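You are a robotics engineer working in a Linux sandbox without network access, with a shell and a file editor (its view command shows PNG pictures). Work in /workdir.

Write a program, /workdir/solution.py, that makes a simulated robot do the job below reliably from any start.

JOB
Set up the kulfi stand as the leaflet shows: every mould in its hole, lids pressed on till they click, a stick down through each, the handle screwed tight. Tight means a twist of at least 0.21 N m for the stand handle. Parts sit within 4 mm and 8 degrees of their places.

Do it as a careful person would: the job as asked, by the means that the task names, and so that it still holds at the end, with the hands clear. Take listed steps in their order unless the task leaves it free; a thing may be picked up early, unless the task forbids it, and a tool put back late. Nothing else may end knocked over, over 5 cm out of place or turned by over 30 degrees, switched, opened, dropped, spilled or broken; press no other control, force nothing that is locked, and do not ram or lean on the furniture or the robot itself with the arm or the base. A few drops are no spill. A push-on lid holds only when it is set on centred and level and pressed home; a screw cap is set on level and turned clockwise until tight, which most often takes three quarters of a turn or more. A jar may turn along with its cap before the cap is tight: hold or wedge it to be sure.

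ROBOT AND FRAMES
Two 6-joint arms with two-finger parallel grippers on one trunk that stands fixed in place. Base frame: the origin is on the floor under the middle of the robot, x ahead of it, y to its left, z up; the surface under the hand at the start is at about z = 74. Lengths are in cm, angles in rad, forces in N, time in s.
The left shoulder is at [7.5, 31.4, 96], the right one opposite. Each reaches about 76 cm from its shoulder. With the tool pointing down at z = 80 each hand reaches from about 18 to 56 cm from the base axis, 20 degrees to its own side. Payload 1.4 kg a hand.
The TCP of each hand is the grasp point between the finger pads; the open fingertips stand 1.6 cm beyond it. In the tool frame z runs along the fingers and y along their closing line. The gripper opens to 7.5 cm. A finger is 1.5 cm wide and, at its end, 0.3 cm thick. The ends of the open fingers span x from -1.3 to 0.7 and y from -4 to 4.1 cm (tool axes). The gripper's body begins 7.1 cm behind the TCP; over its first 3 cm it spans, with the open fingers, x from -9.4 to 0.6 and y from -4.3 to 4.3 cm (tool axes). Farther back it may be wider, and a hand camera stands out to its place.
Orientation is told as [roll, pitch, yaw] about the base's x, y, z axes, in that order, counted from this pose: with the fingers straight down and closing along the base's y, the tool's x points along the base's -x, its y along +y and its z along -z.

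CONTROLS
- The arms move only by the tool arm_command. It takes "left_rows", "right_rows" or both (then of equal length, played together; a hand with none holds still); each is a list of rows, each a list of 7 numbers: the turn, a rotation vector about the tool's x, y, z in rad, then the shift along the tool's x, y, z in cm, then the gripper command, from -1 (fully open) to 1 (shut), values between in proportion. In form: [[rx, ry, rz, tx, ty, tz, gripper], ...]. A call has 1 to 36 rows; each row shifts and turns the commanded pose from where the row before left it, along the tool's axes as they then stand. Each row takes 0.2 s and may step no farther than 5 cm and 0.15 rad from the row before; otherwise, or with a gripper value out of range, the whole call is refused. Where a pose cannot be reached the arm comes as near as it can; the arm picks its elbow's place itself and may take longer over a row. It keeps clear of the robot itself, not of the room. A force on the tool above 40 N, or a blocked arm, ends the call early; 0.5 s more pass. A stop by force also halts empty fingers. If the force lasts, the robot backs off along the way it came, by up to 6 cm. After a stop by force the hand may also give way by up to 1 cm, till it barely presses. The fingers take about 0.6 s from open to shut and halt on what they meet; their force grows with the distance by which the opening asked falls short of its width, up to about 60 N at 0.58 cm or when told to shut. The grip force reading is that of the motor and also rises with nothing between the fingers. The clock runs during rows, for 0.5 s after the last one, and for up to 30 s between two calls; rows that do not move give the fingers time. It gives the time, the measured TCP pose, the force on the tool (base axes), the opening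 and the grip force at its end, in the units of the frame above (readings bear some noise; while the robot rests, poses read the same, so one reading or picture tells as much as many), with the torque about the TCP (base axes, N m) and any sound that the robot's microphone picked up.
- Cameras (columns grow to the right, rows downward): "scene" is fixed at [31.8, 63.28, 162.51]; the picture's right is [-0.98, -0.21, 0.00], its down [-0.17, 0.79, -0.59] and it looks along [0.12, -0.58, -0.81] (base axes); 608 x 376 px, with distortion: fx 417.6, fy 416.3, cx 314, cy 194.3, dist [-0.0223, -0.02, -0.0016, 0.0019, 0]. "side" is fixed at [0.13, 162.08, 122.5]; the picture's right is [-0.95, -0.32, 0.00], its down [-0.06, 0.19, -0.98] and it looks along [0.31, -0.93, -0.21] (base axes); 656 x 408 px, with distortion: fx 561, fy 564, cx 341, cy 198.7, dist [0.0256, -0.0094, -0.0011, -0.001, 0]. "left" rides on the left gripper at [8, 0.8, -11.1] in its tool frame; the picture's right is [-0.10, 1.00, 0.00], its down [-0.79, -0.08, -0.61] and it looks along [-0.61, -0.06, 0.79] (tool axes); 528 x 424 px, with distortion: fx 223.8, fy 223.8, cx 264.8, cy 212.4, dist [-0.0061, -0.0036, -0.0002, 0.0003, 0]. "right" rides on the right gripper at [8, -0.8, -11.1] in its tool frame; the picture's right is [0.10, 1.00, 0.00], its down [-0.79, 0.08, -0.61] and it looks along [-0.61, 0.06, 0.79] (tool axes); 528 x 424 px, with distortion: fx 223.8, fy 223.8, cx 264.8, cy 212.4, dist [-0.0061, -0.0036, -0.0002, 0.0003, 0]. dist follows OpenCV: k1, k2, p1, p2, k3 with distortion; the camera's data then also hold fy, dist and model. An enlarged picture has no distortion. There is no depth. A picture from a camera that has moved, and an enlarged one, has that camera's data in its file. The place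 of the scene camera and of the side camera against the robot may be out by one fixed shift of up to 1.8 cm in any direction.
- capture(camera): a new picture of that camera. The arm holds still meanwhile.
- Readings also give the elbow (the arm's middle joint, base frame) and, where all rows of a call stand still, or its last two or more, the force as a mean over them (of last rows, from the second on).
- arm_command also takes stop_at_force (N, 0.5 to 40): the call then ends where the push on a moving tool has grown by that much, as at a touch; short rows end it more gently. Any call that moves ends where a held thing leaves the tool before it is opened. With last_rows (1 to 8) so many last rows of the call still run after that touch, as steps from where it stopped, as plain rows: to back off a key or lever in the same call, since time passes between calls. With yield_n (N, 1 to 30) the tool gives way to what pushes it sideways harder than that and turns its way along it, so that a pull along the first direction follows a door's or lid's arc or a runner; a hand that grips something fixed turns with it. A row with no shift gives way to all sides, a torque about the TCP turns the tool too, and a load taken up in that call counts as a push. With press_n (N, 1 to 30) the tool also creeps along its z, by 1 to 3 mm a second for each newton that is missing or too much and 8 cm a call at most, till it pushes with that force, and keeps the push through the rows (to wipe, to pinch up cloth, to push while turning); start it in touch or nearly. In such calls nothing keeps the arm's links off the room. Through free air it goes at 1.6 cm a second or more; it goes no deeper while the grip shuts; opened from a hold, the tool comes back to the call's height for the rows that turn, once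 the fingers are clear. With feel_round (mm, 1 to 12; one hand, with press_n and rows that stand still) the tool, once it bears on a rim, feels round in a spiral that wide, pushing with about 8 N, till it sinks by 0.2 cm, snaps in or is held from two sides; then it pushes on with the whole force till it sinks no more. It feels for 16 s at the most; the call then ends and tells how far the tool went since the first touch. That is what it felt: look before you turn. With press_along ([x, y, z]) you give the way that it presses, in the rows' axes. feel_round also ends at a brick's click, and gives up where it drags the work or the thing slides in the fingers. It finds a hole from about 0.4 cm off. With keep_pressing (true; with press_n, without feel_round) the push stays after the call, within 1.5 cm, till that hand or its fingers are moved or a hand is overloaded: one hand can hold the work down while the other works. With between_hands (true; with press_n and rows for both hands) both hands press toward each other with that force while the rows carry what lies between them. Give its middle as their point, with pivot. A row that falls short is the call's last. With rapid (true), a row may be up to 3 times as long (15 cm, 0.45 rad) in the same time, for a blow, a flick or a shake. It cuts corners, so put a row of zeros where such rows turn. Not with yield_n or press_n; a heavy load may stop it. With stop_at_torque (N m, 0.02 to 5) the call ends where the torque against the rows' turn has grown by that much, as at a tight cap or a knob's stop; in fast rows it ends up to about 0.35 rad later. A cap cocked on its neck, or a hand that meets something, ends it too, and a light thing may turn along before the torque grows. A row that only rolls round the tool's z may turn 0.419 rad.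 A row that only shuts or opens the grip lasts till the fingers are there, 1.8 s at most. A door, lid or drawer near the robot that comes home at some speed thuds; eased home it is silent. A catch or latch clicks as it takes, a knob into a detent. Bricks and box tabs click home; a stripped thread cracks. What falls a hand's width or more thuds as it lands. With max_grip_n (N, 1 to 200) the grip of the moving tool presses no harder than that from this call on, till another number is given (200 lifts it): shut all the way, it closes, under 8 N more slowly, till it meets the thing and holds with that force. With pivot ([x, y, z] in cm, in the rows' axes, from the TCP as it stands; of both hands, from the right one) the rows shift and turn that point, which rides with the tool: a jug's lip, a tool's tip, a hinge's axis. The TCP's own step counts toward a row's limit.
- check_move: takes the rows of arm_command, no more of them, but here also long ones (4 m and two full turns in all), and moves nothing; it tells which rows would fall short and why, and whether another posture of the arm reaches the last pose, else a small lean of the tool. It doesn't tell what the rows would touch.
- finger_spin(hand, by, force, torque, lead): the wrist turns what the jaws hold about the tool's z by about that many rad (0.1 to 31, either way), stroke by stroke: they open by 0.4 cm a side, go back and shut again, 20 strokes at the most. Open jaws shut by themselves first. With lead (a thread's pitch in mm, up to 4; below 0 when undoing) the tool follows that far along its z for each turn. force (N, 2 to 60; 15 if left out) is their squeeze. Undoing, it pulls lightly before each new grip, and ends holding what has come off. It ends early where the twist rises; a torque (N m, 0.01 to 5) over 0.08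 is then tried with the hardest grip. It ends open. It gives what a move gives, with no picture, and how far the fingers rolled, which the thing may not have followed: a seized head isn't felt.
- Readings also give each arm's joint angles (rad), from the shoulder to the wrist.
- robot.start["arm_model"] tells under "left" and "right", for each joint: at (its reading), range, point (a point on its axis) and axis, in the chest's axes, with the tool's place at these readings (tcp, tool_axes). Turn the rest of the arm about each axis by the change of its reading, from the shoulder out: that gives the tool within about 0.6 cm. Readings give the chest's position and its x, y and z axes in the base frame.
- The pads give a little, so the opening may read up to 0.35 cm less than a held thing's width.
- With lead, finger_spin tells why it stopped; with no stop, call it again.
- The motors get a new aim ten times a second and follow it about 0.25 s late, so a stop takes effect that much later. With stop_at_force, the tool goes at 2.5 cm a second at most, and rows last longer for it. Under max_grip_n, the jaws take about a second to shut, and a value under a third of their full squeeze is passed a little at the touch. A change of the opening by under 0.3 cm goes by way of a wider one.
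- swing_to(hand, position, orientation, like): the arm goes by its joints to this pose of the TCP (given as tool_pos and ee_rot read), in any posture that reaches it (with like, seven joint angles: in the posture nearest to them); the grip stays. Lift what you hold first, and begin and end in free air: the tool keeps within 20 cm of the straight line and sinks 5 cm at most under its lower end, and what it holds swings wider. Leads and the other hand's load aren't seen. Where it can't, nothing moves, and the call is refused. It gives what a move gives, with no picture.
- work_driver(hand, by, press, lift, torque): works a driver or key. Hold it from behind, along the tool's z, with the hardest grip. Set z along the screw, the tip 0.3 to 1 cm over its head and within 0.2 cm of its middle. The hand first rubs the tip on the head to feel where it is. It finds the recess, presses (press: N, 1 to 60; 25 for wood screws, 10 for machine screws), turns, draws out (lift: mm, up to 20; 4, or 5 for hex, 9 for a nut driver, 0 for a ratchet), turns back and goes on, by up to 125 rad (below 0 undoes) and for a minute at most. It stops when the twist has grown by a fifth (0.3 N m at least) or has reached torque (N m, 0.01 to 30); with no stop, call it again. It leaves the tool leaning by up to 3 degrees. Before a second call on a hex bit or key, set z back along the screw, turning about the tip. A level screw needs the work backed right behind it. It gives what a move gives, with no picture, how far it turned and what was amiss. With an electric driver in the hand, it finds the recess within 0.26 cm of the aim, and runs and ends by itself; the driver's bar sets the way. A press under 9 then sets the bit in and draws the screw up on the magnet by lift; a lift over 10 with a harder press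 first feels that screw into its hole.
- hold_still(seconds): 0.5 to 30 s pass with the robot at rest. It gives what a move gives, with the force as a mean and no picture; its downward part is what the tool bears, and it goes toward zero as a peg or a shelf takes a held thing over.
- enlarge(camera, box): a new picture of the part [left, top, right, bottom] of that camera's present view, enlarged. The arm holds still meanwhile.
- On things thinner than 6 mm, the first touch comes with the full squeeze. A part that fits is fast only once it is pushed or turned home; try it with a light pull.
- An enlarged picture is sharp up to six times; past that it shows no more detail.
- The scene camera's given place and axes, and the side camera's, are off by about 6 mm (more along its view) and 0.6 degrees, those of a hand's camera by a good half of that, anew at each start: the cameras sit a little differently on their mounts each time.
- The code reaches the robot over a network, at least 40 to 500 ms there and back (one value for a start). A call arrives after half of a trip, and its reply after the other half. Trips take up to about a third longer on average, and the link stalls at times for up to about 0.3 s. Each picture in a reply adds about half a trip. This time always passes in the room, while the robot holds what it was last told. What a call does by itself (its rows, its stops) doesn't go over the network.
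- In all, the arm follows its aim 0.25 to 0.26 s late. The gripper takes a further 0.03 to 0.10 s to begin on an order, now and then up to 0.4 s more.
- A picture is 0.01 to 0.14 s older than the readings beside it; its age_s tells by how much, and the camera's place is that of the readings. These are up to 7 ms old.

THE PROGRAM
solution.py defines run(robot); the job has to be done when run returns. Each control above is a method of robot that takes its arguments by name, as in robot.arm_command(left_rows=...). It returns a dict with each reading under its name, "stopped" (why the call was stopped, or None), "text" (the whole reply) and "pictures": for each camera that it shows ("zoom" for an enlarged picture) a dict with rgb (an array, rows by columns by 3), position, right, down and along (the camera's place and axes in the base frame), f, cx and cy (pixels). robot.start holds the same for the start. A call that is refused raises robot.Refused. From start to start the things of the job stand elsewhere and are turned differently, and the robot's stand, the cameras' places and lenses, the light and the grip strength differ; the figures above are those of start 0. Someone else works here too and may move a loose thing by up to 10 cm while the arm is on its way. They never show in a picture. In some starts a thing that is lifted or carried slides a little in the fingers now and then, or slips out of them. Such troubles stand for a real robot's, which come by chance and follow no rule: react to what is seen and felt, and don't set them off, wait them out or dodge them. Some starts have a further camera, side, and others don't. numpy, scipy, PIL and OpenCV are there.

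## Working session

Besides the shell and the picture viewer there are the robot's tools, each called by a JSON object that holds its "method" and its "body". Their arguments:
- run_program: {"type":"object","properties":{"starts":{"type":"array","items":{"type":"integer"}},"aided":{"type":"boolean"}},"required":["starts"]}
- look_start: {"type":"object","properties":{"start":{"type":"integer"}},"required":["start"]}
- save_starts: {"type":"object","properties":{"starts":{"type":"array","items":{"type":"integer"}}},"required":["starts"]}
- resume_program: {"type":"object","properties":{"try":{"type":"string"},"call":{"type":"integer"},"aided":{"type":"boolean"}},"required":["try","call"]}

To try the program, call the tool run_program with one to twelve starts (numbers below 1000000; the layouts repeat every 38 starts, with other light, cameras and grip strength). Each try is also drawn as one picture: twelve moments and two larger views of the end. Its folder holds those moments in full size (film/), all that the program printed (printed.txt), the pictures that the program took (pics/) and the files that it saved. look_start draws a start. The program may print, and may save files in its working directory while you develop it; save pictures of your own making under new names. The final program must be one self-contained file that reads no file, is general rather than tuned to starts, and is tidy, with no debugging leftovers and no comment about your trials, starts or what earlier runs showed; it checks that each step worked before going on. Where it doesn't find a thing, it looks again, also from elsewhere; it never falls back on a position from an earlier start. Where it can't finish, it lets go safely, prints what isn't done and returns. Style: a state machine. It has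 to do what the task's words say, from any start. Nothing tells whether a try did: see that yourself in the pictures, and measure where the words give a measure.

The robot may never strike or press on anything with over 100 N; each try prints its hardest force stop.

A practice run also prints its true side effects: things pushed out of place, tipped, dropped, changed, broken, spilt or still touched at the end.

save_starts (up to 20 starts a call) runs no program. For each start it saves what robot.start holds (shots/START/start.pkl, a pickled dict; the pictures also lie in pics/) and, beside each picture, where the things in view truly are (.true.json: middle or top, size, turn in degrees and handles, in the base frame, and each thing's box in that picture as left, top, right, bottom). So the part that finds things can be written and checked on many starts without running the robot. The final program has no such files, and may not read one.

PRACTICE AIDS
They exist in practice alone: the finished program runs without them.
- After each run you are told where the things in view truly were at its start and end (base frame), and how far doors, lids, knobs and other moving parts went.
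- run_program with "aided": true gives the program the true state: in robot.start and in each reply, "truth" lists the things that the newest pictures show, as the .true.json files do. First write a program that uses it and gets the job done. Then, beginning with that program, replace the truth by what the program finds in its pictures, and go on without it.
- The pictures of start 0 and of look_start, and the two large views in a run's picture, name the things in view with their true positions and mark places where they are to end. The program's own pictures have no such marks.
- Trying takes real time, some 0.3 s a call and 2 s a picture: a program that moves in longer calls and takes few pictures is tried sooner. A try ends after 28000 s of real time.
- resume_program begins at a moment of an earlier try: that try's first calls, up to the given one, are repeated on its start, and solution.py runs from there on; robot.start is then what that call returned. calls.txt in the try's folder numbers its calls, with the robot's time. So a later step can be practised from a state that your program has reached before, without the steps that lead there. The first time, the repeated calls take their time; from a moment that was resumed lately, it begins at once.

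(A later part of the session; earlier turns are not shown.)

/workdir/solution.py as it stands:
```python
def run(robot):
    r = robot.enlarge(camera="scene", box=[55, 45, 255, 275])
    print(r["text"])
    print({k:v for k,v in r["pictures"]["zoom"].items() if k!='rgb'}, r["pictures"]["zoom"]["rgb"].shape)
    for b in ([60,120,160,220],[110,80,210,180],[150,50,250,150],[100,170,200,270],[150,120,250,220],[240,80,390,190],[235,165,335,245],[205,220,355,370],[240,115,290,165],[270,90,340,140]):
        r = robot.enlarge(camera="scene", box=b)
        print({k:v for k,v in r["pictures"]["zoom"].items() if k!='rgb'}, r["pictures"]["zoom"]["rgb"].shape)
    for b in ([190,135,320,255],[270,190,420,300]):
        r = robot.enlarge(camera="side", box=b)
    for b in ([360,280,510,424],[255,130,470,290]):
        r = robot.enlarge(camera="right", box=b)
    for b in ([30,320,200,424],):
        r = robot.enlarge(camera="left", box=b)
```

View /workdir/pics/z0.png

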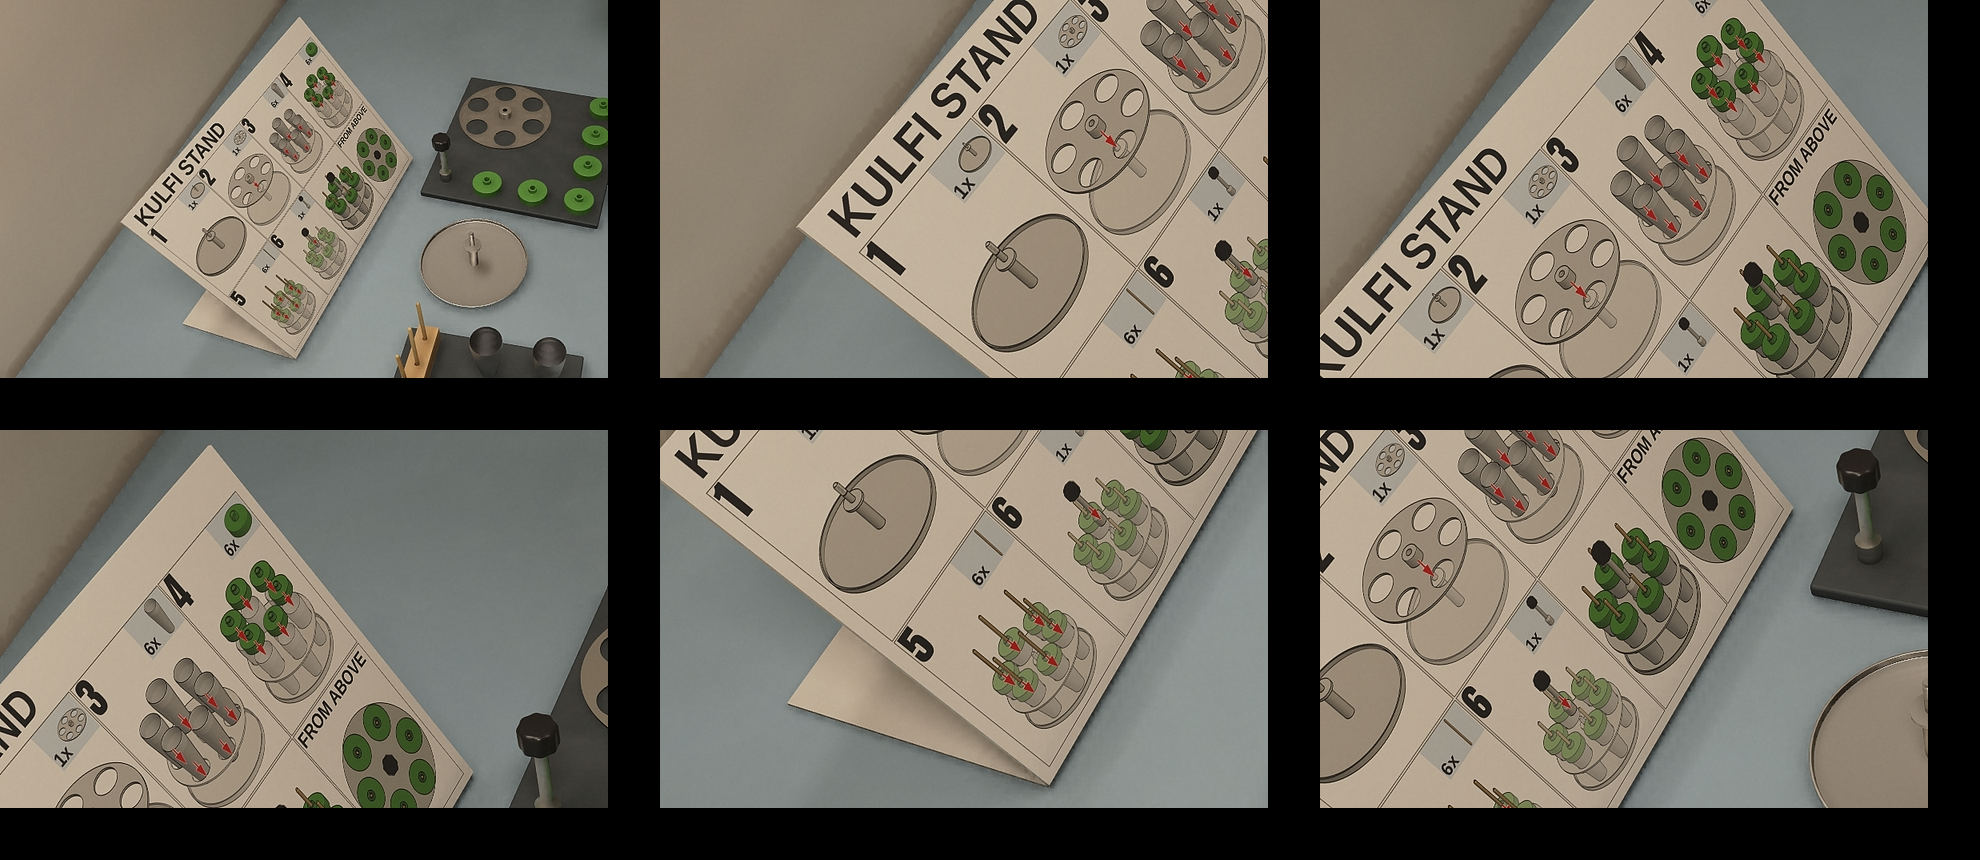

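View /workdir/pics/z1.png

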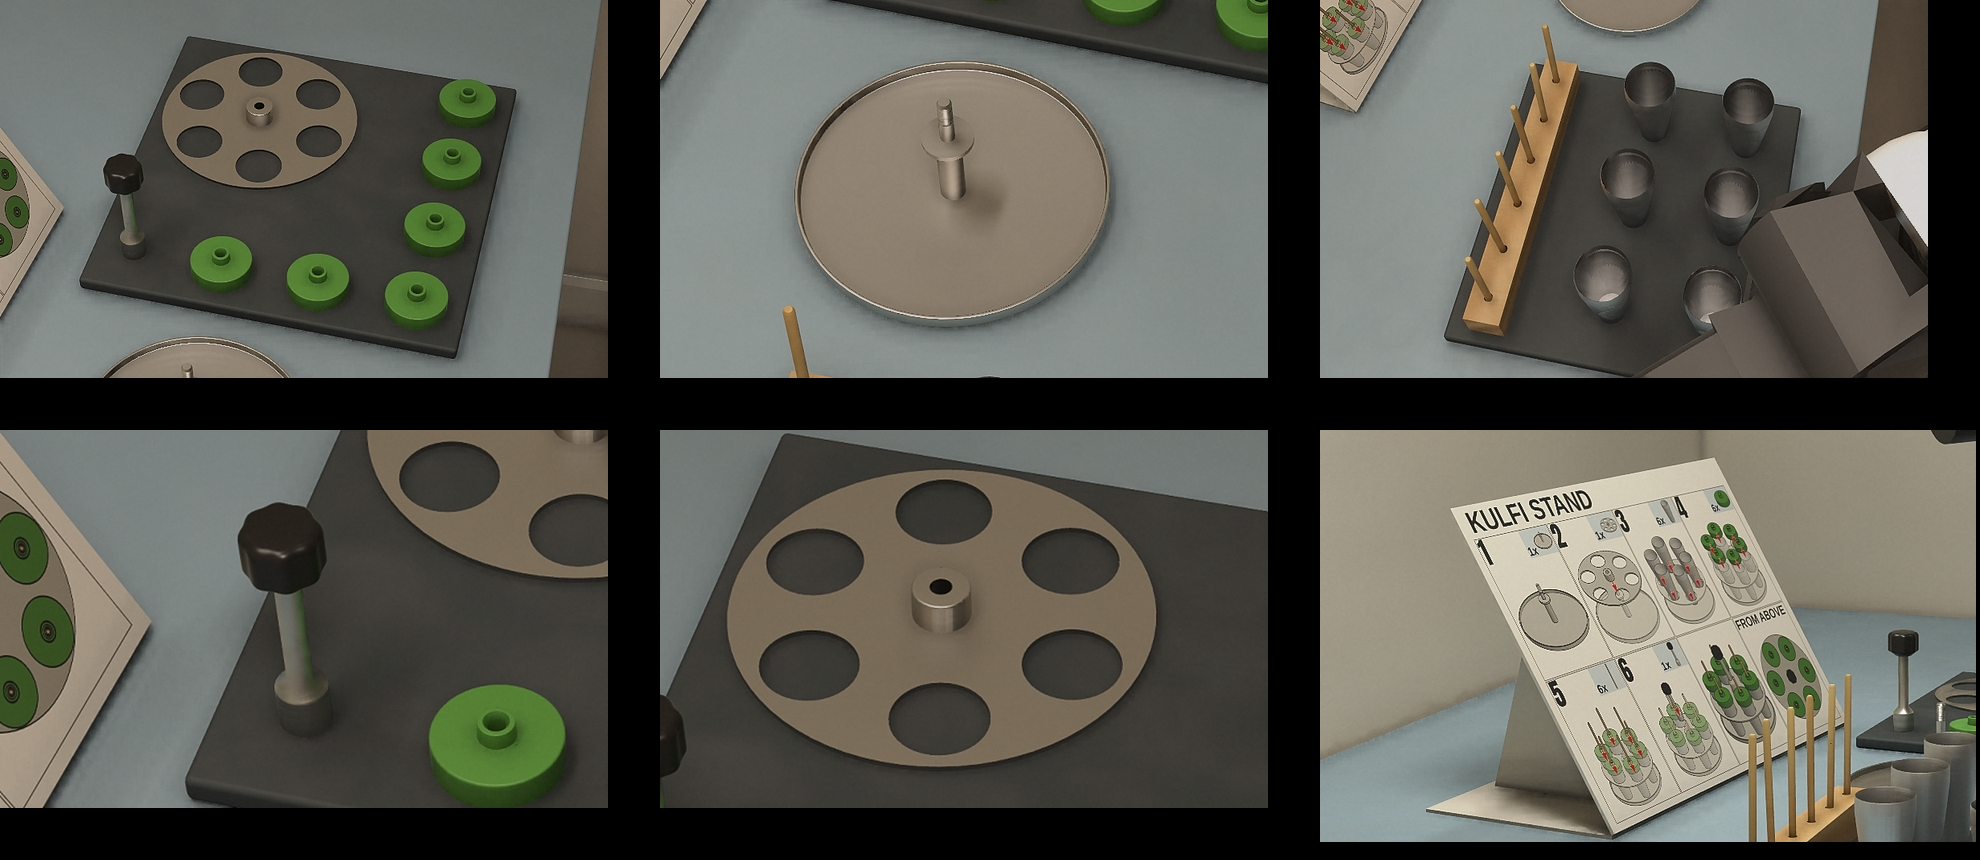

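View /workdir/pics/z2.png

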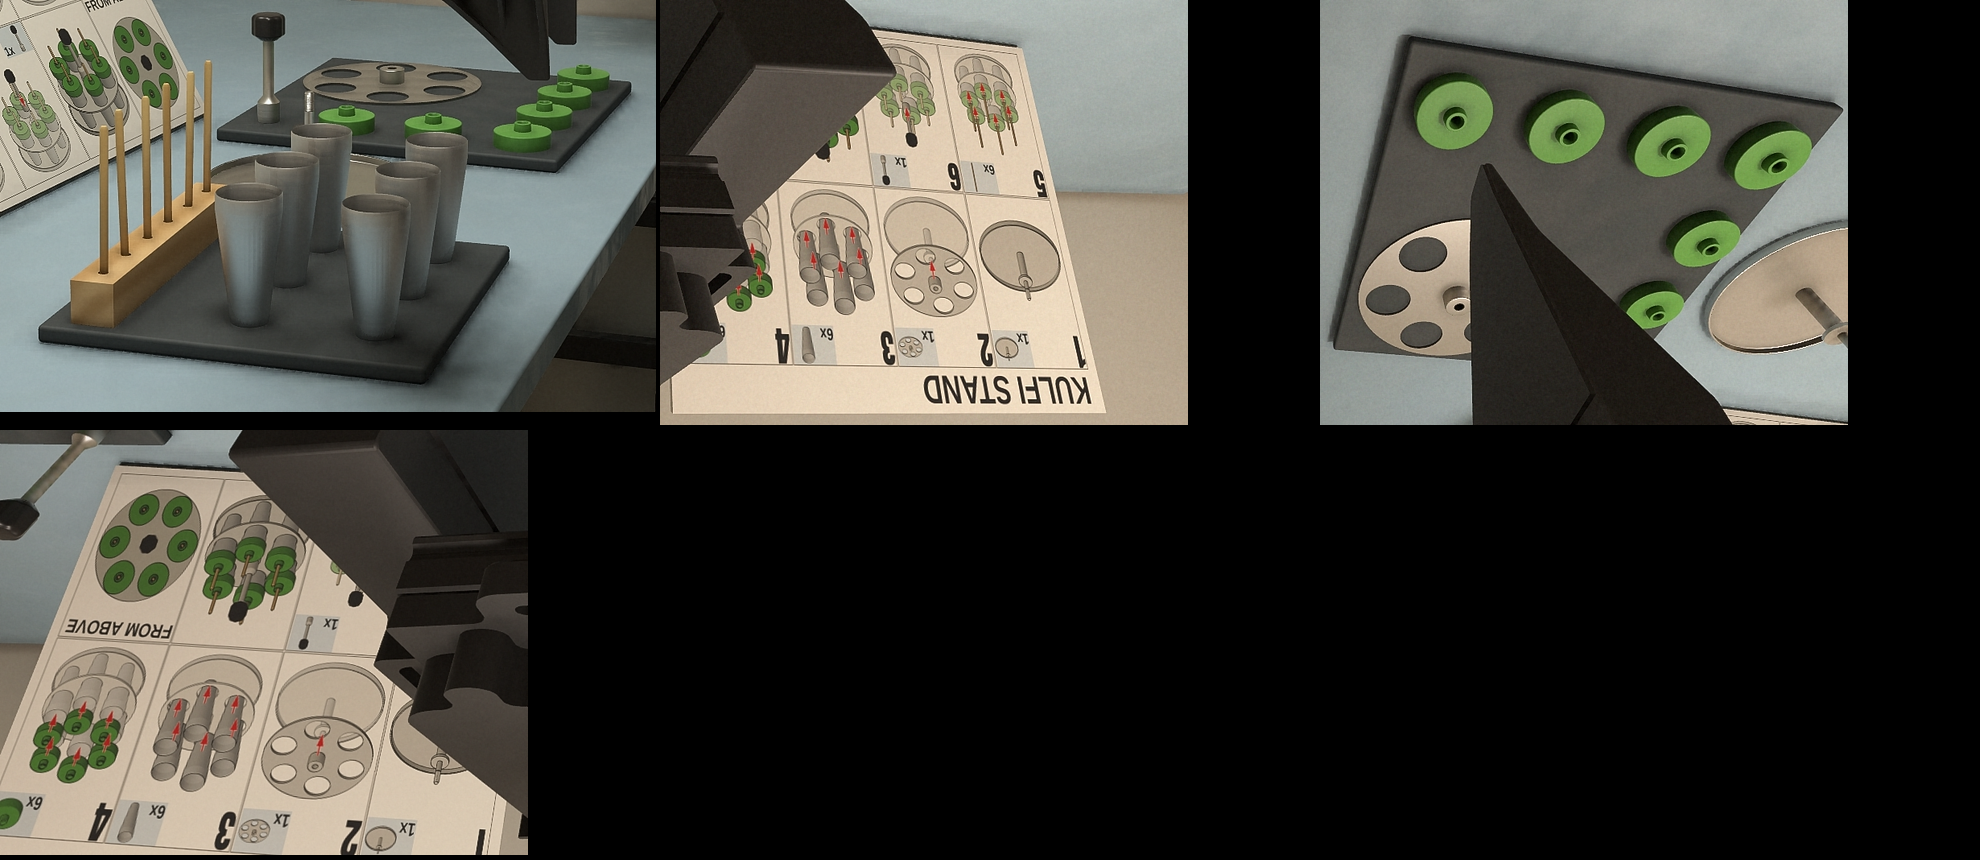

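```bash
cd /workdir; python3 - <<'E'
import json,glob,pickle,numpy as np
np.set_printoptions(precision=1,suppress=True,linewidth=200)
for s in range(38):
    T={}
    for f in glob.glob(f'shots/{s}/pics/*.true.json'):
        for t in json.load(open(f))['things']:
            T[(t['name'],tuple(t['centre']))]=t
    by={}
    for (n,c),t in T.items(): by.setdefault(n,[]).append(t)
    st=pickle.load(open(f'shots/{s}/start.pkl','rb'))
    out=f"{s:2d} cam{st['pictures']['scene']['position']} f{st['pictures']['scene']['f']:.0f} {st['pictures']['left']['f']:.0f} {st['pictures']['left']['rgb'].shape[:2]} {'S' if 'side' in st['pictures'] else '-'}"
    for n,ts in sorted(by.items()):
        c=np.array([t['centre'] for t in ts])
        out+=f" {n.split()[-1]}{len(ts)}{c.mean(0)}"
    print(out)
    if s==0 or s==20:
        print({n:(ts[0]['size'],ts[0]['foot_top_z']) for n,ts in by.items()})
sizes=set()
for s in range(38):
    for f in glob.glob(f'shots/{s}/pics/*.true.json'):
        for t in json.load(open(f))['things']:
            sizes.add((t['name'],tuple(t['size']),tuple(t['foot_top_z'])))
print(sorted(sizes))
E
```

```text
 0 cam[ 31.8  63.3 162.5] f418 224 (424, 528) S stick6[54.4 32.  81.7] plate1[ 54.7 -27.7  76. ] mould6[40.7 31.6 79.6] stand1[52.1  5.3 78.1] lid2[ 37.6 -13.4  76.2]
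{'kulfi stand': ([17.2, 17.2, 8.2], [74.0, 82.2]), 'holder plate': ([17.2, 17.2, 1.6], [75.2, 76.8]), 'kulfi mould': ([4.4, 4.4, 8.8], [75.2, 84.0]), 'bamboo stick': ([0.6, 0.5, 13.0], [75.2, 88.2]), 'mould lid': ([5.0, 5.0, 2.0], [75.2, 77.2])}
 1 cam[ 90.2 -43.6 145.9] f461 224 (424, 528) S stick6[51.7 31.7 81.7] plate1[ 51.3 -28.1  76. ] mould6[37.9 31.2 79.6] stand1[50.6  6.5 78.1] lid2[ 35.3 -12.5  76.2]
 2 cam[ 39.   67.1 161.4] f420 224 (424, 528) S stick6[53.9 32.4 81.7] plate1[ 53.8 -26.7  76. ] mould6[40.3 31.3 79.6] stand1[49.   6.8 78.1] lid2[ 35.5 -13.9  76.2]
 3 cam[ 89.  -56.4 194.7] f511 224 (424, 528) S stick6[53.4 32.7 81.7] plate1[ 51.3 -26.3  76. ] mould6[39.8 32.2 79.6] stand1[49.7  7.1 78.1] lid2[ 33.  -13.5  76.2]
 4 cam[ 43.   85.  140.7] f464 224 (424, 528) S stick6[51.4 32.5 81.7] plate1[ 54.3 -26.9  76. ] mould6[37.6 32.7 79.6] stand1[50.6  8.1 78.1] lid2[ 36.2 -13.9  76.2]
 5 cam[ 80.9  61.6 152.2] f437 224 (424, 528) S stick6[52.5 31.8 81.7] plate1[ 51.8 -27.6  76. ] mould6[38.8 32.3 79.6] stand1[47.2  7.3 78.1] lid2[ 34.9 -13.1  76.2]
 6 cam[ 58.7 -57.8 153.9] f387 224 (424, 528) S stick6[52.1 32.3 81.7] plate1[ 55.  -26.9  76. ] mould6[38.4 32.5 79.6] stand1[48.8  8.4 78.1] lid2[ 38.5 -12.   76.2]
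 7 cam[ 58.2  59.1 164.8] f393 224 (424, 528) S stick6[54.4 32.1 81.7] plate1[ 52.3 -25.3  76. ] mould6[40.8 32.  79.6] stand1[47.9  7.6 78.1] lid2[ 34.7 -11.7  76.2]
 8 cam[ 91.2  36.2 165.9] f430 224 (424, 528) S stick6[53.1 31.8 81.7] plate1[ 52.1 -28.3  76. ] mould6[39.4 31.6 79.6] stand1[53.   6.  78.1] lid2[ 35.  -14.   76.2]
 9 cam[ 94.6  20.9 159.9] f414 224 (424, 528) S stick6[54.4 32.1 81.7] plate1[ 56.1 -26.2  76. ] mould6[40.8 32.  79.6] stand1[49.5  6.6 78.1] lid2[ 37.  -14.7  76.2]
10 cam[ 40.5  81.4 148.5] f509 224 (424, 528) S stick6[53.3 32.6 81.7] plate1[ 52.  -25.9  76. ] mould6[39.6 31.7 79.6] stand1[48.5  7.2 78.1] lid2[ 34.  -12.7  76.2]
11 cam[ 52.1  71.2 157.5] f412 224 (424, 528) S stick6[54.4 32.1 81.7] plate1[ 52.1 -27.9  76. ] mould6[40.8 32.  79.6] stand1[51.4  5.5 78.1] lid2[ 33.7 -15.4  76.2]
12 cam[ 52.3  60.6 165.5] f390 224 (424, 528) S stick6[54.4 32.1 81.7] plate1[ 52.5 -28.9  76. ] mould6[40.8 32.  79.6] stand1[52.2  4.2 78.1] lid2[ 34.7 -15.5  76.2]
13 cam[ 89.9 -18.2 166.5] f378 224 (424, 528) S stick6[51.3 32.  81.7] plate1[ 55.2 -27.6  76. ] mould6[37.6 32.5 79.6] stand1[50.3  6.6 78.1] lid2[ 37.2 -14.5  76.2]
14 cam[ 63.4  62.  161.6] f407 224 (424, 528) S stick6[54.4 32.1 81.7] plate1[ 51.2 -26.2  76. ] mould6[40.8 32.  79.6] stand1[46.5  7.4 78.1] lid2[ 34.7 -11.2  76.2]
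15 cam[ 51.4 -51.4 159.2] f370 224 (424, 528) S stick6[55.4 31.7 81.7] plate1[ 52.4 -26.2  76. ] mould6[41.6 31.8 79.6] stand1[47.   7.5 78.1] lid2[ 35.9 -11.3  76.2]
16 cam[ 79.4 -42.  161.6] f442 224 (424, 528) S stick6[54.4 32.1 81.7] plate1[ 51.3 -27.5  76. ] mould6[40.8 32.  79.6] stand1[52.4  6.6 78.1] lid2[ 33.4 -14.4  76.2]
17 cam[ 91.3 -26.8 162.6] f398 224 (424, 528) S stick6[54.4 32.1 81.7] plate1[ 53.7 -27.6  76. ] mould6[40.8 32.  79.6] stand1[53.4  7.7 78.1] lid2[ 35.5 -14.9  76.2]
18 cam[ 21.2  59.  164.7] f443 224 (424, 528) S stick6[54.8 32.9 81.7] plate1[ 55.3 -25.9  76. ] mould6[41.1 32.5 79.6] stand1[46.1  8.5 78.1] lid2[ 35.8 -15.2  76.2]
19 cam[ 71.9 -47.1 155.7] f416 224 (424, 528) S stick6[54.4 32.1 81.7] plate1[ 52.2 -25.2  76. ] mould6[40.8 32.  79.6] stand1[50.5  7.7 78.1] lid2[ 34.2 -12.1  76.2]
20 cam[  8.  103.4 151.2] f511 224 (424, 528) S stick6[54.4 32.1 81.7] plate1[ 51.5 -27.3  76. ] mould6[40.8 32.  79.6] stand1[46.2  7.9 78.1] lid2[ 35.9 -11.2  76.2]
{'kulfi stand': ([17.2, 17.2, 8.2], [74.0, 82.2]), 'holder plate': ([17.2, 17.2, 1.6], [75.2, 76.8]), 'kulfi mould': ([4.4, 4.4, 8.8], [75.2, 84.0]), 'bamboo stick': ([0.6, 0.5, 13.0], [75.2, 88.2]), 'mould lid': ([5.0, 5.0, 2.0], [75.2, 77.2])}
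21 cam[ 85.9  43.9 163.2] f442 224 (424, 528) S stick6[53.4 32.  81.7] plate1[ 50.3 -28.6  76. ] mould6[39.8 32.7 79.6] stand1[49.1  7.  78.1] lid2[ 32.5 -15.2  76.2]
22 cam[ 97.7  39.1 153.9] f449 224 (424, 528) S stick6[51.5 31.5 81.7] plate1[ 50.1 -27.1  76. ] mould6[37.9 32.3 79.6] stand1[49.8  7.7 78.1] lid2[ 32.8 -13.1  76.2]
23 cam[ 99.4 -31.8 152.9] f420 224 (424, 528) S stick6[54.4 32.1 81.7] plate1[ 53.8 -28.4  76. ] mould6[40.8 32.  79.6] stand1[50.3  5.3 78.1] lid2[ 37.1 -13.5  76.2]
24 cam[ 90.8 -37.5 157.2] f434 224 (424, 528) S stick6[53.3 32.5 81.7] plate1[ 52.  -26.9  76. ] mould6[39.6 31.8 79.6] stand1[48.6  6.5 78.1] lid2[ 33.5 -14.5  76.2]
25 cam[ 69.5  56.8 165.7] f412 224 (424, 528) S stick6[54.4 32.1 81.7] plate1[ 56.3 -29.3  76. ] mould6[40.8 32.  79.6] stand1[49.7  2.7 78.1] lid2[ 38.7 -15.6  76.2]
26 cam[ 87.1 -45.1 154.1] f439 224 (424, 528) S stick6[54.6 32.  81.7] plate1[ 53.4 -27.7  76. ] mould6[40.9 31.5 79.6] stand1[48.7  7.4 78.1] lid2[ 37.7 -11.8  76.2]
27 cam[ 71.6  63.9 157.8] f425 224 (424, 528) S stick6[51.1 31.8 81.7] plate1[ 52.2 -27.3  76. ] mould6[37.4 31.4 79.6] stand1[49.7  7.5 78.1] lid2[ 36.8 -11.3  76.2]
28 cam[ 75.8  70.9 147.2] f433 224 (424, 528) S stick6[54.7 32.9 81.7] plate1[ 53.9 -25.8  76. ] mould6[41.1 32.4 79.6] stand1[48.1  8.6 78.1] lid2[ 35.2 -13.8  76.2]
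29 cam[ 47.6  86.1 137.2] f498 224 (424, 528) S stick6[53.2 32.3 81.7] plate1[ 53.4 -27.2  76. ] mould6[39.6 31.3 79.6] stand1[46.9  5.  78.1] lid2[ 35.7 -13.7  76.2]
30 cam[ 33.4  64.1 162.2] f464 224 (424, 528) S stick6[54.5 31.6 81.7] plate1[ 54.2 -27.2  76. ] mould6[40.9 31.7 79.6] stand1[49.4  5.7 78.1] lid2[ 36.  -14.4  76.2]
31 cam[ 79.2 -42.4 161.2] f430 224 (424, 528) S stick6[54.4 32.1 81.7] plate1[ 55.9 -25.9  76. ] mould6[40.8 32.  79.6] stand1[50.3  7.2 78.1] lid2[ 37.  -14.2  76.2]
32 cam[ -7.6  93.3 154.7] f511 224 (424, 528) S stick6[54.4 32.1 81.7] plate1[ 55.1 -27.9  76. ] mould6[40.8 32.  79.6] stand1[51.6  7.1 78.1] lid2[ 38.8 -12.7  76.2]
33 cam[ 32.4  84.3 139.6] f469 224 (424, 528) S stick6[52.6 32.8 81.7] plate1[ 51.3 -24.9  76. ] mould6[38.9 32.3 79.6] stand1[51.4  7.3 78.1] lid2[ 33.8 -11.2  76.2]
34 cam[ -1.5  99.8 153.2] f511 224 (424, 528) S stick6[53.2 32.1 81.7] plate1[ 50.4 -26.3  76. ] mould6[39.6 31.4 79.6] stand1[51.6  6.9 78.1] lid2[ 32.5 -13.   76.2]
35 cam[ 97.5  44.  150.1] f424 224 (424, 528) S stick6[56.6 32.2 81.7] plate1[ 56.5 -26.5  76. ] mould6[42.9 32.3 79.6] stand1[48.8  8.  78.1] lid2[ 38.8 -12.9  76.2]
36 cam[ 98.5  29.5 161.8] f416 224 (424, 528) S stick6[53.8 32.6 81.7] plate1[ 54.5 -25.8  76. ] mould6[40.  32.9 79.6] stand1[46.9  7.6 78.1] lid2[ 35.6 -13.9  76.2]
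37 cam[ 87.2 -23.6 167.8] f415 224 (424, 528) S stick6[55.2 31.5 81.7] plate1[ 53.6 -26.4  76. ] mould6[41.5 31.5 79.6] stand1[47.6  6.7 78.1] lid2[ 36.6 -11.9  76.2]
[('bamboo stick', (0.6, 0.5, 13.0), (75.2, 88.2)), ('holder plate', (17.2, 17.2, 1.6), (75.2, 76.8)), ('kulfi mould', (4.4, 4.4, 8.8), (75.2, 84.0)), ('kulfi stand', (17.2, 17.2, 8.2), (74.0, 82.2)), ('mould lid', (5.0, 5.0, 2.0), (75.2, 77.2))]
```

```bash
mkdir -p /workdir/dev; cd /workdir; cat > dev/base.py <<'E'
import numpy as np, pickle, time, cv2
from scipy.spatial.transform import Rotation as Rot
np.set_printoptions(precision=3,suppress=True,linewidth=200)
R0=np.diag([-1.,1.,-1.])
def rot_of(rpy): return Rot.from_euler('xyz',rpy).as_matrix()@R0
def rv(R): return Rot.from_matrix(R).as_rotvec()
def ex(v): return Rot.from_rotvec(v).as_matrix()
def pose(r,h): return np.array(r[h+'_tool_pos'],float), rot_of(r[h+'_ee_rot'])
def rows_to(p0,Ra,p1,Rb,g,step=3.0,turn=0.12):
    w=rv(Ra.T@Rb); n=max(1,int(np.ceil(max(np.linalg.norm(p1-p0)/step,np.linalg.norm(w)/turn))))
    rows=[];R=Ra
    for i in range(n):
        rows.append([*(w/n),*(R.T@(p1-p0)/n),g]); R=R@ex(w/n)
    return [[float(x) for x in r] for r in rows]
LOG=[]
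def keep(tag,r,**k):
    LOG.append(dict(tag=tag,r=r,**k)); return r
def dump(): pickle.dump(LOG,open('log.pkl','wb'))
E
cat > dev/e1.py <<'E'
def run(robot):
    r=robot.start; h='right'
    p,R=pose(r,h)
    t0=time.time()
    pc=np.array([48.,-22,90]); Rc=R0.copy()
    r=keep('go',robot.arm_command(right_rows=rows_to(p,R,pc,Rc,-1)))
    print(r['text']); print(list(r.keys()), list(r['pictures'].keys()), time.time()-t0)
    def show(tag,r):
        p,R=pose(r,h); print(tag,'t',r['time'],'p',p,'err',p-pc,np.degrees(rv(R@Rc.T)),'F',r[h+'_contact_force'],r[h+'_joint angles'], round(time.time()-t0,1))
    show('go',r)
    for i in range(3):
        r=keep('zero',robot.arm_command(right_rows=[[0,0,0,0,0,0,-1]])); show('zero',r)
    r=robot.hold_still(seconds=2); show('hold',r); print(r['text'])
    for ax in range(3):
        for sgn in (1,-1):
            for i in range(5):
                d=np.zeros(3); d[ax]=0.2*sgn; pc=pc+d
                r=keep('step',robot.arm_command(right_rows=[[0,0,0,*(Rc.T@d),-1]])); show(f'ax{ax} {sgn}',r)
    print(robot.check_move(right_rows=[[0,0,0,-30,0,0,-1]])['text'])
    dump()
E
cat dev/base.py dev/e1.py > solution.py
```

```text
(no output)
```

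{"method": "run_program", "body": {"starts": [0], "aided": true}}

```text
start 0: the program ran to its end; ended at 30 s after 36 calls; force stops 0; side effects: none; picture: runs/004_start0/film.png
truly, at the start (base frame, cm): kulfi stand middle [52.1, 5.3, 78.1], turned -90.0 degrees; holder plate middle [54.7, -27.7, 76.0], turned -78.0 degrees; kulfi mould middle [36.2, 39.6, 79.6], turned -89.0 degrees; kulfi mould middle [36.5, 31.5, 79.6], turned -89.0 degrees; kulfi mould middle [36.7, 23.3, 79.6], turned -89.0 degrees; kulfi mould middle [44.7, 39.9, 79.6], turned -89.0 degrees; kulfi mould middle [45.0, 31.7, 79.6], turned -89.0 degrees; kulfi mould middle [45.2, 23.5, 79.6], turned -89.0 degrees; bamboo stick middle [54.0, 42.1, 81.7], turned -89.0 degrees; bamboo stick middle [54.5, 37.9, 81.7], turned -89.0 degrees; bamboo stick middle [54.4, 33.9, 81.7], turned -89.0 degrees; bamboo stick middle [54.5, 29.9, 81.7], turned -89.0 degrees; bamboo stick middle [54.4, 25.9, 81.7], turned -89.0 degrees; bamboo stick middle [54.5, 22.1, 81.7], turned -89.0 degrees; mould lid middle [37.7, -9.5, 76.2], turned -92.0 degrees; mould lid middle [37.5, -17.3, 76.2], turned -92.0 degrees
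truly, at the end (base frame, cm): kulfi stand middle [52.1, 5.3, 78.1], turned -90.0 degrees; holder plate middle [54.7, -27.7, 76.0], turned -78.0 degrees; kulfi mould middle [36.2, 39.6, 79.6], turned -89.0 degrees; kulfi mould middle [36.5, 31.5, 79.6], turned -89.0 degrees; kulfi mould middle [36.7, 23.3, 79.6], turned -89.0 degrees; kulfi mould middle [44.7, 39.9, 79.6], turned -89.0 degrees; kulfi mould middle [45.0, 31.7, 79.6], turned -89.0 degrees; kulfi mould middle [45.2, 23.5, 79.6], turned -89.0 degrees; bamboo stick middle [54.0, 42.1, 81.7], turned -89.0 degrees; bamboo stick middle [54.5, 37.9, 81.7], turned -89.0 degrees; bamboo stick middle [54.4, 33.9, 81.7], turned -89.0 degrees; bamboo stick middle [54.5, 29.9, 81.7], turned -89.0 degrees; bamboo stick middle [54.4, 25.9, 81.7], turned -89.0 degrees; bamboo stick middle [54.5, 22.1, 81.7], turned -89.0 degrees; mould lid middle [37.7, -9.5, 76.2], turned -92.0 degrees; mould lid middle [37.5, -17.3, 76.2], turned -92.0 degrees
1 t 19.5 p [ 48.   -21.32  89.97] err [ 0.   -0.12 -0.03] [ 0.115  0.114 -0.229] F [1.1, 0.4, 1.5] [0.185, 0.86, 0.0, 0.918, 1.363, 1.569, 0.187] 20.4
ax1 -1 t 20.3 p [ 47.96 -21.32  90.01] err [-0.04  0.08  0.01] [ 0.115  0.114 -0.115] F [-2.0, 0.0, -0.7] [0.185, 0.86, 0.0, 0.918, 1.365, 1.569, 0.185] 21.1
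ax1 -1 t 21.1 p [ 48.01 -21.47  90.01] err [0.01 0.13 0.01] [ 0.115  0.114 -0.115] F [0.3, 0.2, -1.3] [0.182, 0.86, 0.0, 0.918, 1.365, 1.569, 0.183] 21.7
ax1 -1 t 21.8 p [ 47.94 -21.65  89.89] err [-0.06  0.15 -0.11] [ 0.     0.286 -0.057] F [1.8, 0.9, 0.6] [0.178, 0.86, 0.0, 0.925, 1.363, 1.569, 0.18] 22.4
ax1 -1 t 22.6 p [ 47.98 -21.86  89.88] err [-0.02  0.14 -0.12] [ 0.     0.286 -0.057] F [1.8, -0.2, 0.4] [0.173, 0.86, 0.0, 0.925, 1.363, 1.569, 0.175] 23.1
ax2 1 t 23.3 p [ 47.96 -21.91  89.93] err [-0.04  0.09 -0.27] [ 0.     0.286 -0.057] F [11.2, 2.8, 0.6] [0.173, 0.859, 0.0, 0.925, 1.363, 1.569, 0.175] 23.9
ax2 1 t 24.1 p [ 47.86 -21.91  90.02] err [-0.14  0.09 -0.38] [ 0.001  0.63  -0.115] F [-0.7, -0.2, -2.5] [0.173, 0.859, 0.0, 0.922, 1.372, 1.569, 0.175] 25.3
ax2 1 t 24.9 p [ 47.92 -21.94  90.26] err [-0.08  0.06 -0.34] [ 0.001  0.516 -0.115] F [-10.1, -1.0, -2.1] [0.171, 0.86, 0.0, 0.909, 1.381, 1.569, 0.173] 26.1
ax2 1 t 25.6 p [ 48.01 -21.86  90.59] err [ 0.01  0.14 -0.21] [ 0.     0.172 -0.115] F [2.2, -0.5, 0.0] [0.173, 0.859, 0.0, 0.897, 1.388, 1.569, 0.175] 26.8
ax2 1 t 26.4 p [ 47.97 -21.87  90.88] err [-0.03  0.13 -0.12] [0.    0.286 0.   ] F [-0.8, 0.3, -1.8] [0.173, 0.86, 0.0, 0.885, 1.4, 1.569, 0.175] 27.6
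ax2 -1 t 27.1 p [ 48.02 -21.91  90.73] err [ 0.02  0.09 -0.07] [ 0.115  0.172 -0.   ] F [2.4, 0.9, 0.8] [0.171, 0.86, 0.0, 0.892, 1.393, 1.569, 0.173] 28.3
ax2 -1 t 27.9 p [ 48.03 -21.89  90.56] err [ 0.03  0.11 -0.04] [ 0.115  0.172 -0.   ] F [2.6, 1.4, 0.7] [0.173, 0.86, 0.0, 0.897, 1.386, 1.569, 0.173] 29.1
ax2 -1 t 28.6 p [ 48.01 -21.9   90.48] err [0.01 0.1  0.08] [ 0.115  0.172 -0.   ] F [1.5, 1.0, 0.5] [0.173, 0.86, 0.0, 0.902, 1.384, 1.569, 0.173] 29.8
ax2 -1 t 29.4 p [ 48.06 -21.86  90.24] err [0.06 0.14 0.04] [ 0.115  0.172 -0.   ] F [1.2, 1.4, 0.2] [0.173, 0.86, 0.0, 0.909, 1.374, 1.569, 0.173] 31.2
ax2 -1 t 30.1 p [ 47.9  -21.94  89.86] err [-0.1   0.06 -0.14] [0.    0.516 0.   ] F [-9.9, -1.0, -2.6] [0.171, 0.859, 0.0, 0.929, 1.365, 1.569, 0.173] 31.9
right hand would fall short: row 1 (row 1: joint 4 at its end (1 is at the shoulder); short by 27.2 cm and 0.0 rad; no clear posture reaches the last pose from here)
```

```bash
cd /workdir; d=$(ls -d runs/* | tail -1); cat $d/printed.txt; ls $d $d/pics | head -30
```

```text
time: 2.6
left_tool_pos: [22.85, 49.98, 97.71]
left_ee_rot: [0.01, 0.004, -0.002]
left_contact_force: [-0.5, 0.3, 0.1]
left_ft_torque: [-0.01, 0.02, 0.05]
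left_gripper_width: 7.49
left_grip_force: 0.1
left_joint angles: [-0.749, 0.068, 0.0, 1.766, 1.302, 1.581, -0.75]
left_elbow: [8.81, 32.59, 122.29]
right_tool_pos: [47.92, -21.96, 90.07]
right_ee_rot: [0.003, -0.002, 0.004]
right_contact_force: [-10.1, -2.1, -1.5]
right_ft_torque: [0.02, -0.06, 0.07]
right_gripper_width: 7.49
right_grip_force: 0.2
right_joint angles: [0.171, 0.845, 0.0, 0.942, 1.353, 1.569, 0.169]
right_elbow: [27.4, -26.31, 113.5]
right joints allow a turn about the tool's z of: [1.92, -2.269]
chest position: [-0.01, -0.01, 96.0]
chest axes: [[1.0, 0.0, 0.0], [0.0, 1.0, 0.0], [0.0, 0.0, 1.0]]
['stopped', 'text', 'time', 'left_tool_pos', 'left_ee_rot', 'left_contact_force', 'left_ft_torque', 'left_gripper_width', 'left_grip_force', 'left_joint angles', 'left_elbow', 'right_tool_pos', 'right_ee_rot', 'right_contact_force', 'right_ft_torque', 'right_gripper_width', 'right_grip_force', 'right_joint angles', 'right_elbow', "right joints allow a turn about the tool's z of", 'chest position', 'chest axes', 'truth', 'pictures'] [] 2.604372024536133
go t 2.6 p [ 47.92 -21.96  90.07] err [-0.08  0.04  0.07] [ 0.172 -0.114  0.229] F [-10.1, -2.1, -1.5] [0.171, 0.845, 0.0, 0.942, 1.353, 1.569, 0.169] 2.6
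zero t 3.3 p [ 47.96 -22.01  90.09] err [-0.04 -0.01  0.09] [ 0.115 -0.229  0.115] F [-2.7, -0.9, -0.3] [0.171, 0.845, 0.0, 0.942, 1.351, 1.569, 0.168] 3.4
zero t 4.1 p [ 47.96 -22.01  90.09] err [-0.04 -0.01  0.09] [ 0.115 -0.229  0.115] F [-3.3, -0.9, -0.5] [0.171, 0.845, 0.0, 0.942, 1.351, 1.569, 0.168] 4.1
zero t 4.8 p [ 47.96 -22.01  90.09] err [-0.04 -0.01  0.09] [ 0.115 -0.229  0.115] F [-3.4, 0.1, -1.2] [0.171, 0.845, 0.0, 0.942, 1.351, 1.569, 0.168] 4.8
hold t 7.4 p [ 47.97 -22.    90.09] err [-0.03  0.    0.09] [ 0.115 -0.229  0.115] F [-3.0, -0.1, -0.4] [0.171, 0.845, 0.0, 0.942, 1.351, 1.569, 0.168] 7.1
time: 7.4
left_tool_pos: [22.86, 49.97, 97.71]
left_ee_rot: [0.01, 0.004, -0.002]
left_contact_force: [-0.1, -0.2, -0.6]
left_mean force: [0.15, -0.24, 0.0]
left_ft_torque: [0.02, -0.01, 0.04]
left_gripper_width: 7.49
left_grip_force: 0.1
left_joint angles: [-0.749, 0.068, 0.0, 1.766, 1.302, 1.581, -0.75]
left_elbow: [8.81, 32.59, 122.29]
right_tool_pos: [47.97, -22.0, 90.09]
right_ee_rot: [0.002, -0.004, 0.002]
right_contact_force: [-3.0, -0.1, -0.4]
right_mean force: [-3.52, -0.77, -0.64]
right_ft_torque: [-0.01, -0.02, 0.03]
right_gripper_width: 7.49
right_grip_force: 0.0
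right_joint angles: [0.171, 0.845, 0.0, 0.942, 1.351, 1.569, 0.168]
right_elbow: [27.4, -26.31, 113.5]
chest position: [-0.01, -0.01, 96.0]
chest axes: [[1.0, 0.0, 0.0], [0.0, 1.0, 0.0], [0.0, 0.0, 1.0]]
ax0 1 t 8.1 p [ 48.18 -21.96  90.12] err [-0.02  0.04  0.12] [ 0.115 -0.114  0.115] F [-4.2, -1.4, -0.9] [0.171, 0.86, 0.0, 0.913, 1.367, 1.569, 0.168] 8.5
ax0 1 t 8.9 p [ 48.29 -21.97  90.13] err [-0.11  0.03  0.13] [ 0.115 -0.114  0.115] F [-4.4, -0.8, -0.4] [0.169, 0.869, 0.0, 0.899, 1.374, 1.569, 0.168] 9.2
ax0 1 t 9.7 p [ 48.53 -21.92  90.14] err [-0.07  0.08  0.14] [ 0.115 -0.114  0.115] F [-7.7, -0.5, -1.4] [0.169, 0.885, 0.0, 0.871, 1.386, 1.569, 0.168] 10.1
ax0 1 t 10.4 p [ 48.8  -21.93  90.19] err [-0.    0.07  0.19] [ 0.115 -0.114  0.115] F [-5.0, -0.7, -0.7] [0.169, 0.899, 0.0, 0.843, 1.398, 1.569, 0.168] 10.8
ax0 1 t 11.2 p [ 48.91 -21.91  90.15] err [-0.09  0.09  0.15] [ 0.115 -0.115  0.   ] F [-4.1, -1.0, 0.3] [0.169, 0.908, 0.0, 0.827, 1.405, 1.569, 0.168] 11.5
ax0 -1 t 11.9 p [ 48.74 -22.01  89.8 ] err [-0.06 -0.01 -0.2 ] [0.    0.401 0.   ] F [3.0, -0.5, 0.2] [0.168, 0.906, 0.0, 0.845, 1.398, 1.569, 0.168] 12.2
ax0 -1 t 12.7 p [ 48.54 -21.97  89.74] err [-0.06  0.03 -0.26] [-0.001  0.573  0.115] F [3.9, 0.9, 0.1] [0.169, 0.899, 0.0, 0.859, 1.393, 1.569, 0.168] 12.8
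ax0 -1 t 13.5 p [ 48.36 -21.96  89.7 ] err [-0.04  0.04 -0.3 ] [-0.001  0.516  0.115] F [6.6, 1.2, 0.2] [0.169, 0.885, 0.0, 0.887, 1.377, 1.569, 0.168] 14.2
ax0 -1 t 14.2 p [ 48.09 -22.04  89.77] err [-0.11 -0.04 -0.23] [-0.001  0.516  0.115] F [4.9, 0.8, 1.0] [0.169, 0.871, 0.0, 0.911, 1.37, 1.569, 0.168] 14.9
ax0 -1 t 15.0 p [ 47.91 -22.03  89.73] err [-0.09 -0.03 -0.27] [-0.001  0.573  0.115] F [3.7, -0.4, 0.9] [0.169, 0.86, 0.0, 0.93, 1.36, 1.569, 0.168] 15.6
ax1 1 t 15.7 p [ 47.87 -21.89  89.74] err [-0.13 -0.09 -0.26] [0.    0.573 0.   ] F [2.4, -0.3, -0.3] [0.173, 0.86, 0.0, 0.93, 1.36, 1.569, 0.171] 16.3
ax1 1 t 16.5 p [ 47.86 -21.69  89.74] err [-0.14 -0.09 -0.26] [-0.001  0.573  0.115] F [-2.0, -1.7, 0.0] [0.176, 0.86, 0.0, 0.93, 1.361, 1.569, 0.176] 16.9
ax1 1 t 17.3 p [ 47.93 -21.53  89.85] err [-0.07 -0.13 -0.15] [-0.     0.286  0.115] F [-1.4, -0.5, -0.5] [0.18, 0.86, 0.0, 0.925, 1.361, 1.569, 0.18] 17.6
ax1 1 t 18.0 p [ 47.94 -21.36  89.88] err [-0.06 -0.16 -0.12] [ 0.115  0.286 -0.   ] F [-1.9, 0.1, -1.1] [0.183, 0.86, 0.0, 0.923, 1.363, 1.569, 0.183] 18.3
ax1 1 t 18.8 p [ 47.95 -21.12  90.02] err [-0.05 -0.12  0.02] [ 0.115  0.115 -0.   ] F [-2.6, 0.0, 0.2] [0.188, 0.86, 0.0, 0.918, 1.365, 1.569, 0.188] 19.7
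ax1 -1 t 19.5 p [ 48.   -21.32  89.97] err [ 0.   -0.12 -0.03] [ 0.115  0.114 -0.229] F [1.1, 0.4, 1.5] [0.185, 0.86, 0.0, 0.918, 1.363, 1.569, 0.187] 20.4
ax1 -1 t 20.3 p [ 47.96 -21.32  90.01] err [-0.04  0.08  0.01] [ 0.115  0.114 -0.115] F [-2.0, 0.0, -0.7] [0.185, 0.86, 0.0, 0.918, 1.365, 1.569, 0.185] 21.1
ax1 -1 t 21.1 p [ 48.01 -21.47  90.01] err [0.01 0.13 0.01] [ 0.115  0.114 -0.115] F [0.3, 0.2, -1.3] [0.182, 0.86, 0.0, 0.918, 1.365, 1.569, 0.183] 21.7
ax1 -1 t 21.8 p [ 47.94 -21.65  89.89] err [-0.06  0.15 -0.11] [ 0.     0.286 -0.057] F [1.8, 0.9, 0.6] [0.178, 0.86, 0.0, 0.925, 1.363, 1.569, 0.18] 22.4
ax1 -1 t 22.6 p [ 47.98 -21.86  89.88] err [-0.02  0.14 -0.12] [ 0.     0.286 -0.057] F [1.8, -0.2, 0.4] [0.173, 0.86, 0.0, 0.925, 1.363, 1.569, 0.175] 23.1
ax2 1 t 23.3 p [ 47.96 -21.91  89.93] err [-0.04  0.09 -0.27] [ 0.     0.286 -0.057] F [11.2, 2.8, 0.6] [0.173, 0.859, 0.0, 0.925, 1.363, 1.569, 0.175] 23.9
ax2 1 t 24.1 p [ 47.86 -21.91  90.02] err [-0.14  0.09 -0.38] [ 0.001  0.63  -0.115] F [-0.7, -0.2, -2.5] [0.173, 0.859, 0.0, 0.922, 1.372, 1.569, 0.175] 25.3
ax2 1 t 24.9 p [ 47.92 -21.94  90.26] err [-0.08  0.06 -0.34] [ 0.001  0.516 -0.115] F [-10.1, -1.0, -2.1] [0.171, 0.86, 0.0, 0.909, 1.381, 1.569, 0.173] 26.1
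ax2 1 t 25.6 p [ 48.01 -21.86  90.59] err [ 0.01  0.14 -0.21] [ 0.     0.172 -0.115] F [2.2, -0.5, 0.0] [0.173, 0.859, 0.0, 0.897, 1.388, 1.569, 0.175] 26.8
ax2 1 t 26.4 p [ 47.97 -21.87  90.88] err [-0.03  0.13 -0.12] [0.    0.286 0.   ] F [-0.8, 0.3, -1.8] [0.173, 0.86, 0.0, 0.885, 1.4, 1.569, 0.175] 27.6
ax2 -1 t 27.1 p [ 48.02 -21.91  90.73] err [ 0.02  0.09 -0.07] [ 0.115  0.172 -0.   ] F [2.4, 0.9, 0.8] [0.171, 0.86, 0.0, 0.892, 1.393, 1.569, 0.173] 28.3
ax2 -1 t 27.9 p [ 48.03 -21.89  90.56] err [ 0.03  0.11 -0.04] [ 0.115  0.172 -0.   ] F [2.6, 1.4, 0.7] [0.173, 0.86, 0.0, 0.897, 1.386, 1.569, 0.173] 29.1
ax2 -1 t 28.6 p [ 48.01 -21.9   90.48] err [0.01 0.1  0.08] [ 0.115  0.172 -0.   ] F [1.5, 1.0, 0.5] [0.173, 0.86, 0.0, 0.902, 1.384, 1.569, 0.173] 29.8
ax2 -1 t 29.4 p [ 48.06 -21.86  90.24] err [0.06 0.14 0.04] [ 0.115  0.172 -0.   ] F [1.2, 1.4, 0.2] [0.173, 0.86, 0.0, 0.909, 1.374, 1.569, 0.173] 31.2
ax2 -1 t 30.1 p [ 47.9  -21.94  89.86] err [-0.1   0.06 -0.14] [0.    0.516 0.   ] F [-9.9, -1.0, -2.6] [0.171, 0.859, 0.0, 0.929, 1.365, 1.569, 0.173] 31.9
right hand would fall short: row 1 (row 1: joint 4 at its end (1 is at the shoulder); short by 27.2 cm and 0.0 rad; no clear posture reaches the last pose from here)
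runs/004_start0:
calls.txt
film
film.png
log.pkl
pics
printed.txt
solution.py

runs/004_start0/pics:
000_left.json
000_left.png
000_right.json
000_right.png
000_scene.json
000_scene.png
000_side.json
000_side.png
```

```bash
cd /workdir; cat >> dev/base.py <<'E'
class Arm:
    def __init__(s,robot,h):
        s.robot=robot; s.h=h; s.pc,s.Rc=pose(robot.start,h); s.g=-1; s.r=robot.start
    def go(s,p,R=None,g=None,**k):
        R=s.Rc if R is None else R; s.g=s.g if g is None else g
        p=np.array(p,float)
        rows=rows_to(s.pc,s.Rc,p,R,s.g,**{a:k.pop(a) for a in ('step','turn') if a in k})
        s.r=keep('go',s.robot.arm_command(**{s.h+'_rows':rows},**k),h=s.h,pc=p,Rc=R)
        s.pc,s.Rc=p,R
        return s.r
    def snap(s,tag,box=None):
        r=s.robot.capture(camera=s.h) if box is None else s.robot.enlarge(camera=s.h,box=box)
        return keep(tag,r,h=s.h)
def yaw(d): return ex([0,0,np.radians(d)])@R0
def thing(r,name): return [np.array(t['centre']) for t in r['truth'] if t['name']==name]
E
cat > dev/e2.py <<'E'
def run(robot):
    Rr=Arm(robot,'right'); L=Arm(robot,'left')
    st=thing(robot.start,'kulfi stand')[0]; pl=thing(robot.start,'holder plate')[0]
    lid=thing(robot.start,'mould lid')[0]; mo=thing(robot.start,'kulfi mould')[3]; sk=thing(robot.start,'bamboo stick')[3]
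    Z=[164,110,364,270]
    Rr.go([42,-20,98],R0); Rr.snap('overR')
    Rr.go([pl[0],pl[1],96]); Rr.snap('plate')
    Rr.go([pl[0],pl[1],84]); Rr.snap('plate')
    Rr.go([pl[0],pl[1],80]); Rr.snap('plate'); Rr.snap('platez',Z)
    Rr.go([pl[0],pl[1],92]); Rr.go([lid[0],lid[1],92]);  Rr.go([lid[0],lid[1],81]); Rr.snap('lid'); Rr.snap('lidz',Z)
    Rr.go([lid[0],lid[1],94]); Rr.go([st[0],st[1],94]); Rr.snap('stand')
    Rr.go([st[0],st[1],86]); Rr.snap('stand'); Rr.snap('standz',Z)
    Rr.go([st[0],st[1],98]); Rr.go([35,-30,98],g=1); Rr.go([35,-30,98]); Rr.snap('shut'); Rr.snap('shutz',Z)
    L.go([42,32,98],R0); L.snap('overL')
    L.go([mo[0],mo[1],88]); L.snap('mould'); L.snap('mouldz',Z)
    L.go([mo[0],mo[1],94]); L.go([sk[0],sk[1],92]); L.snap('stick'); L.snap('stickz',Z)
    L.go([sk[0],sk[1],98]); L.go([st[0],st[1],98]); L.snap('standL')
    L.go([st[0],st[1],86]); L.snap('standL'); L.snap('standLz',Z)
    L.go([st[0],st[1],98]); L.go([35,35,98])
    dump()
E
cat dev/base.py dev/e2.py > solution.py
cat > dev/mont.py <<'E'
import sys,glob
from PIL import Image,ImageDraw
def mont(fs,out,cols=3,scale=1):
    ims=[Image.open(f) if isinstance(f,str) else Image.fromarray(f) for f in fs]
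    if scale!=1: ims=[i.resize((int(i.width*scale),int(i.height*scale)),Image.LANCZOS) for i in ims]
    w=max(i.width for i in ims);h=max(i.height for i in ims)
    im=Image.new('RGB',(w*cols,h*((len(ims)+cols-1)//cols)))
    for k,i in enumerate(ims):
        im.paste(i,((k%cols)*w,(k//cols)*h))
        if isinstance(fs[k],str): ImageDraw.Draw(im).text(((k%cols)*w+3,(k//cols)*h+3),fs[k].split('/')[-1],fill=(255,255,0))
    im.save(out)
if __name__=='__main__': mont(sys.argv[3:],sys.argv[1],int(sys.argv[2]))
E
```

```text
(no output)
```

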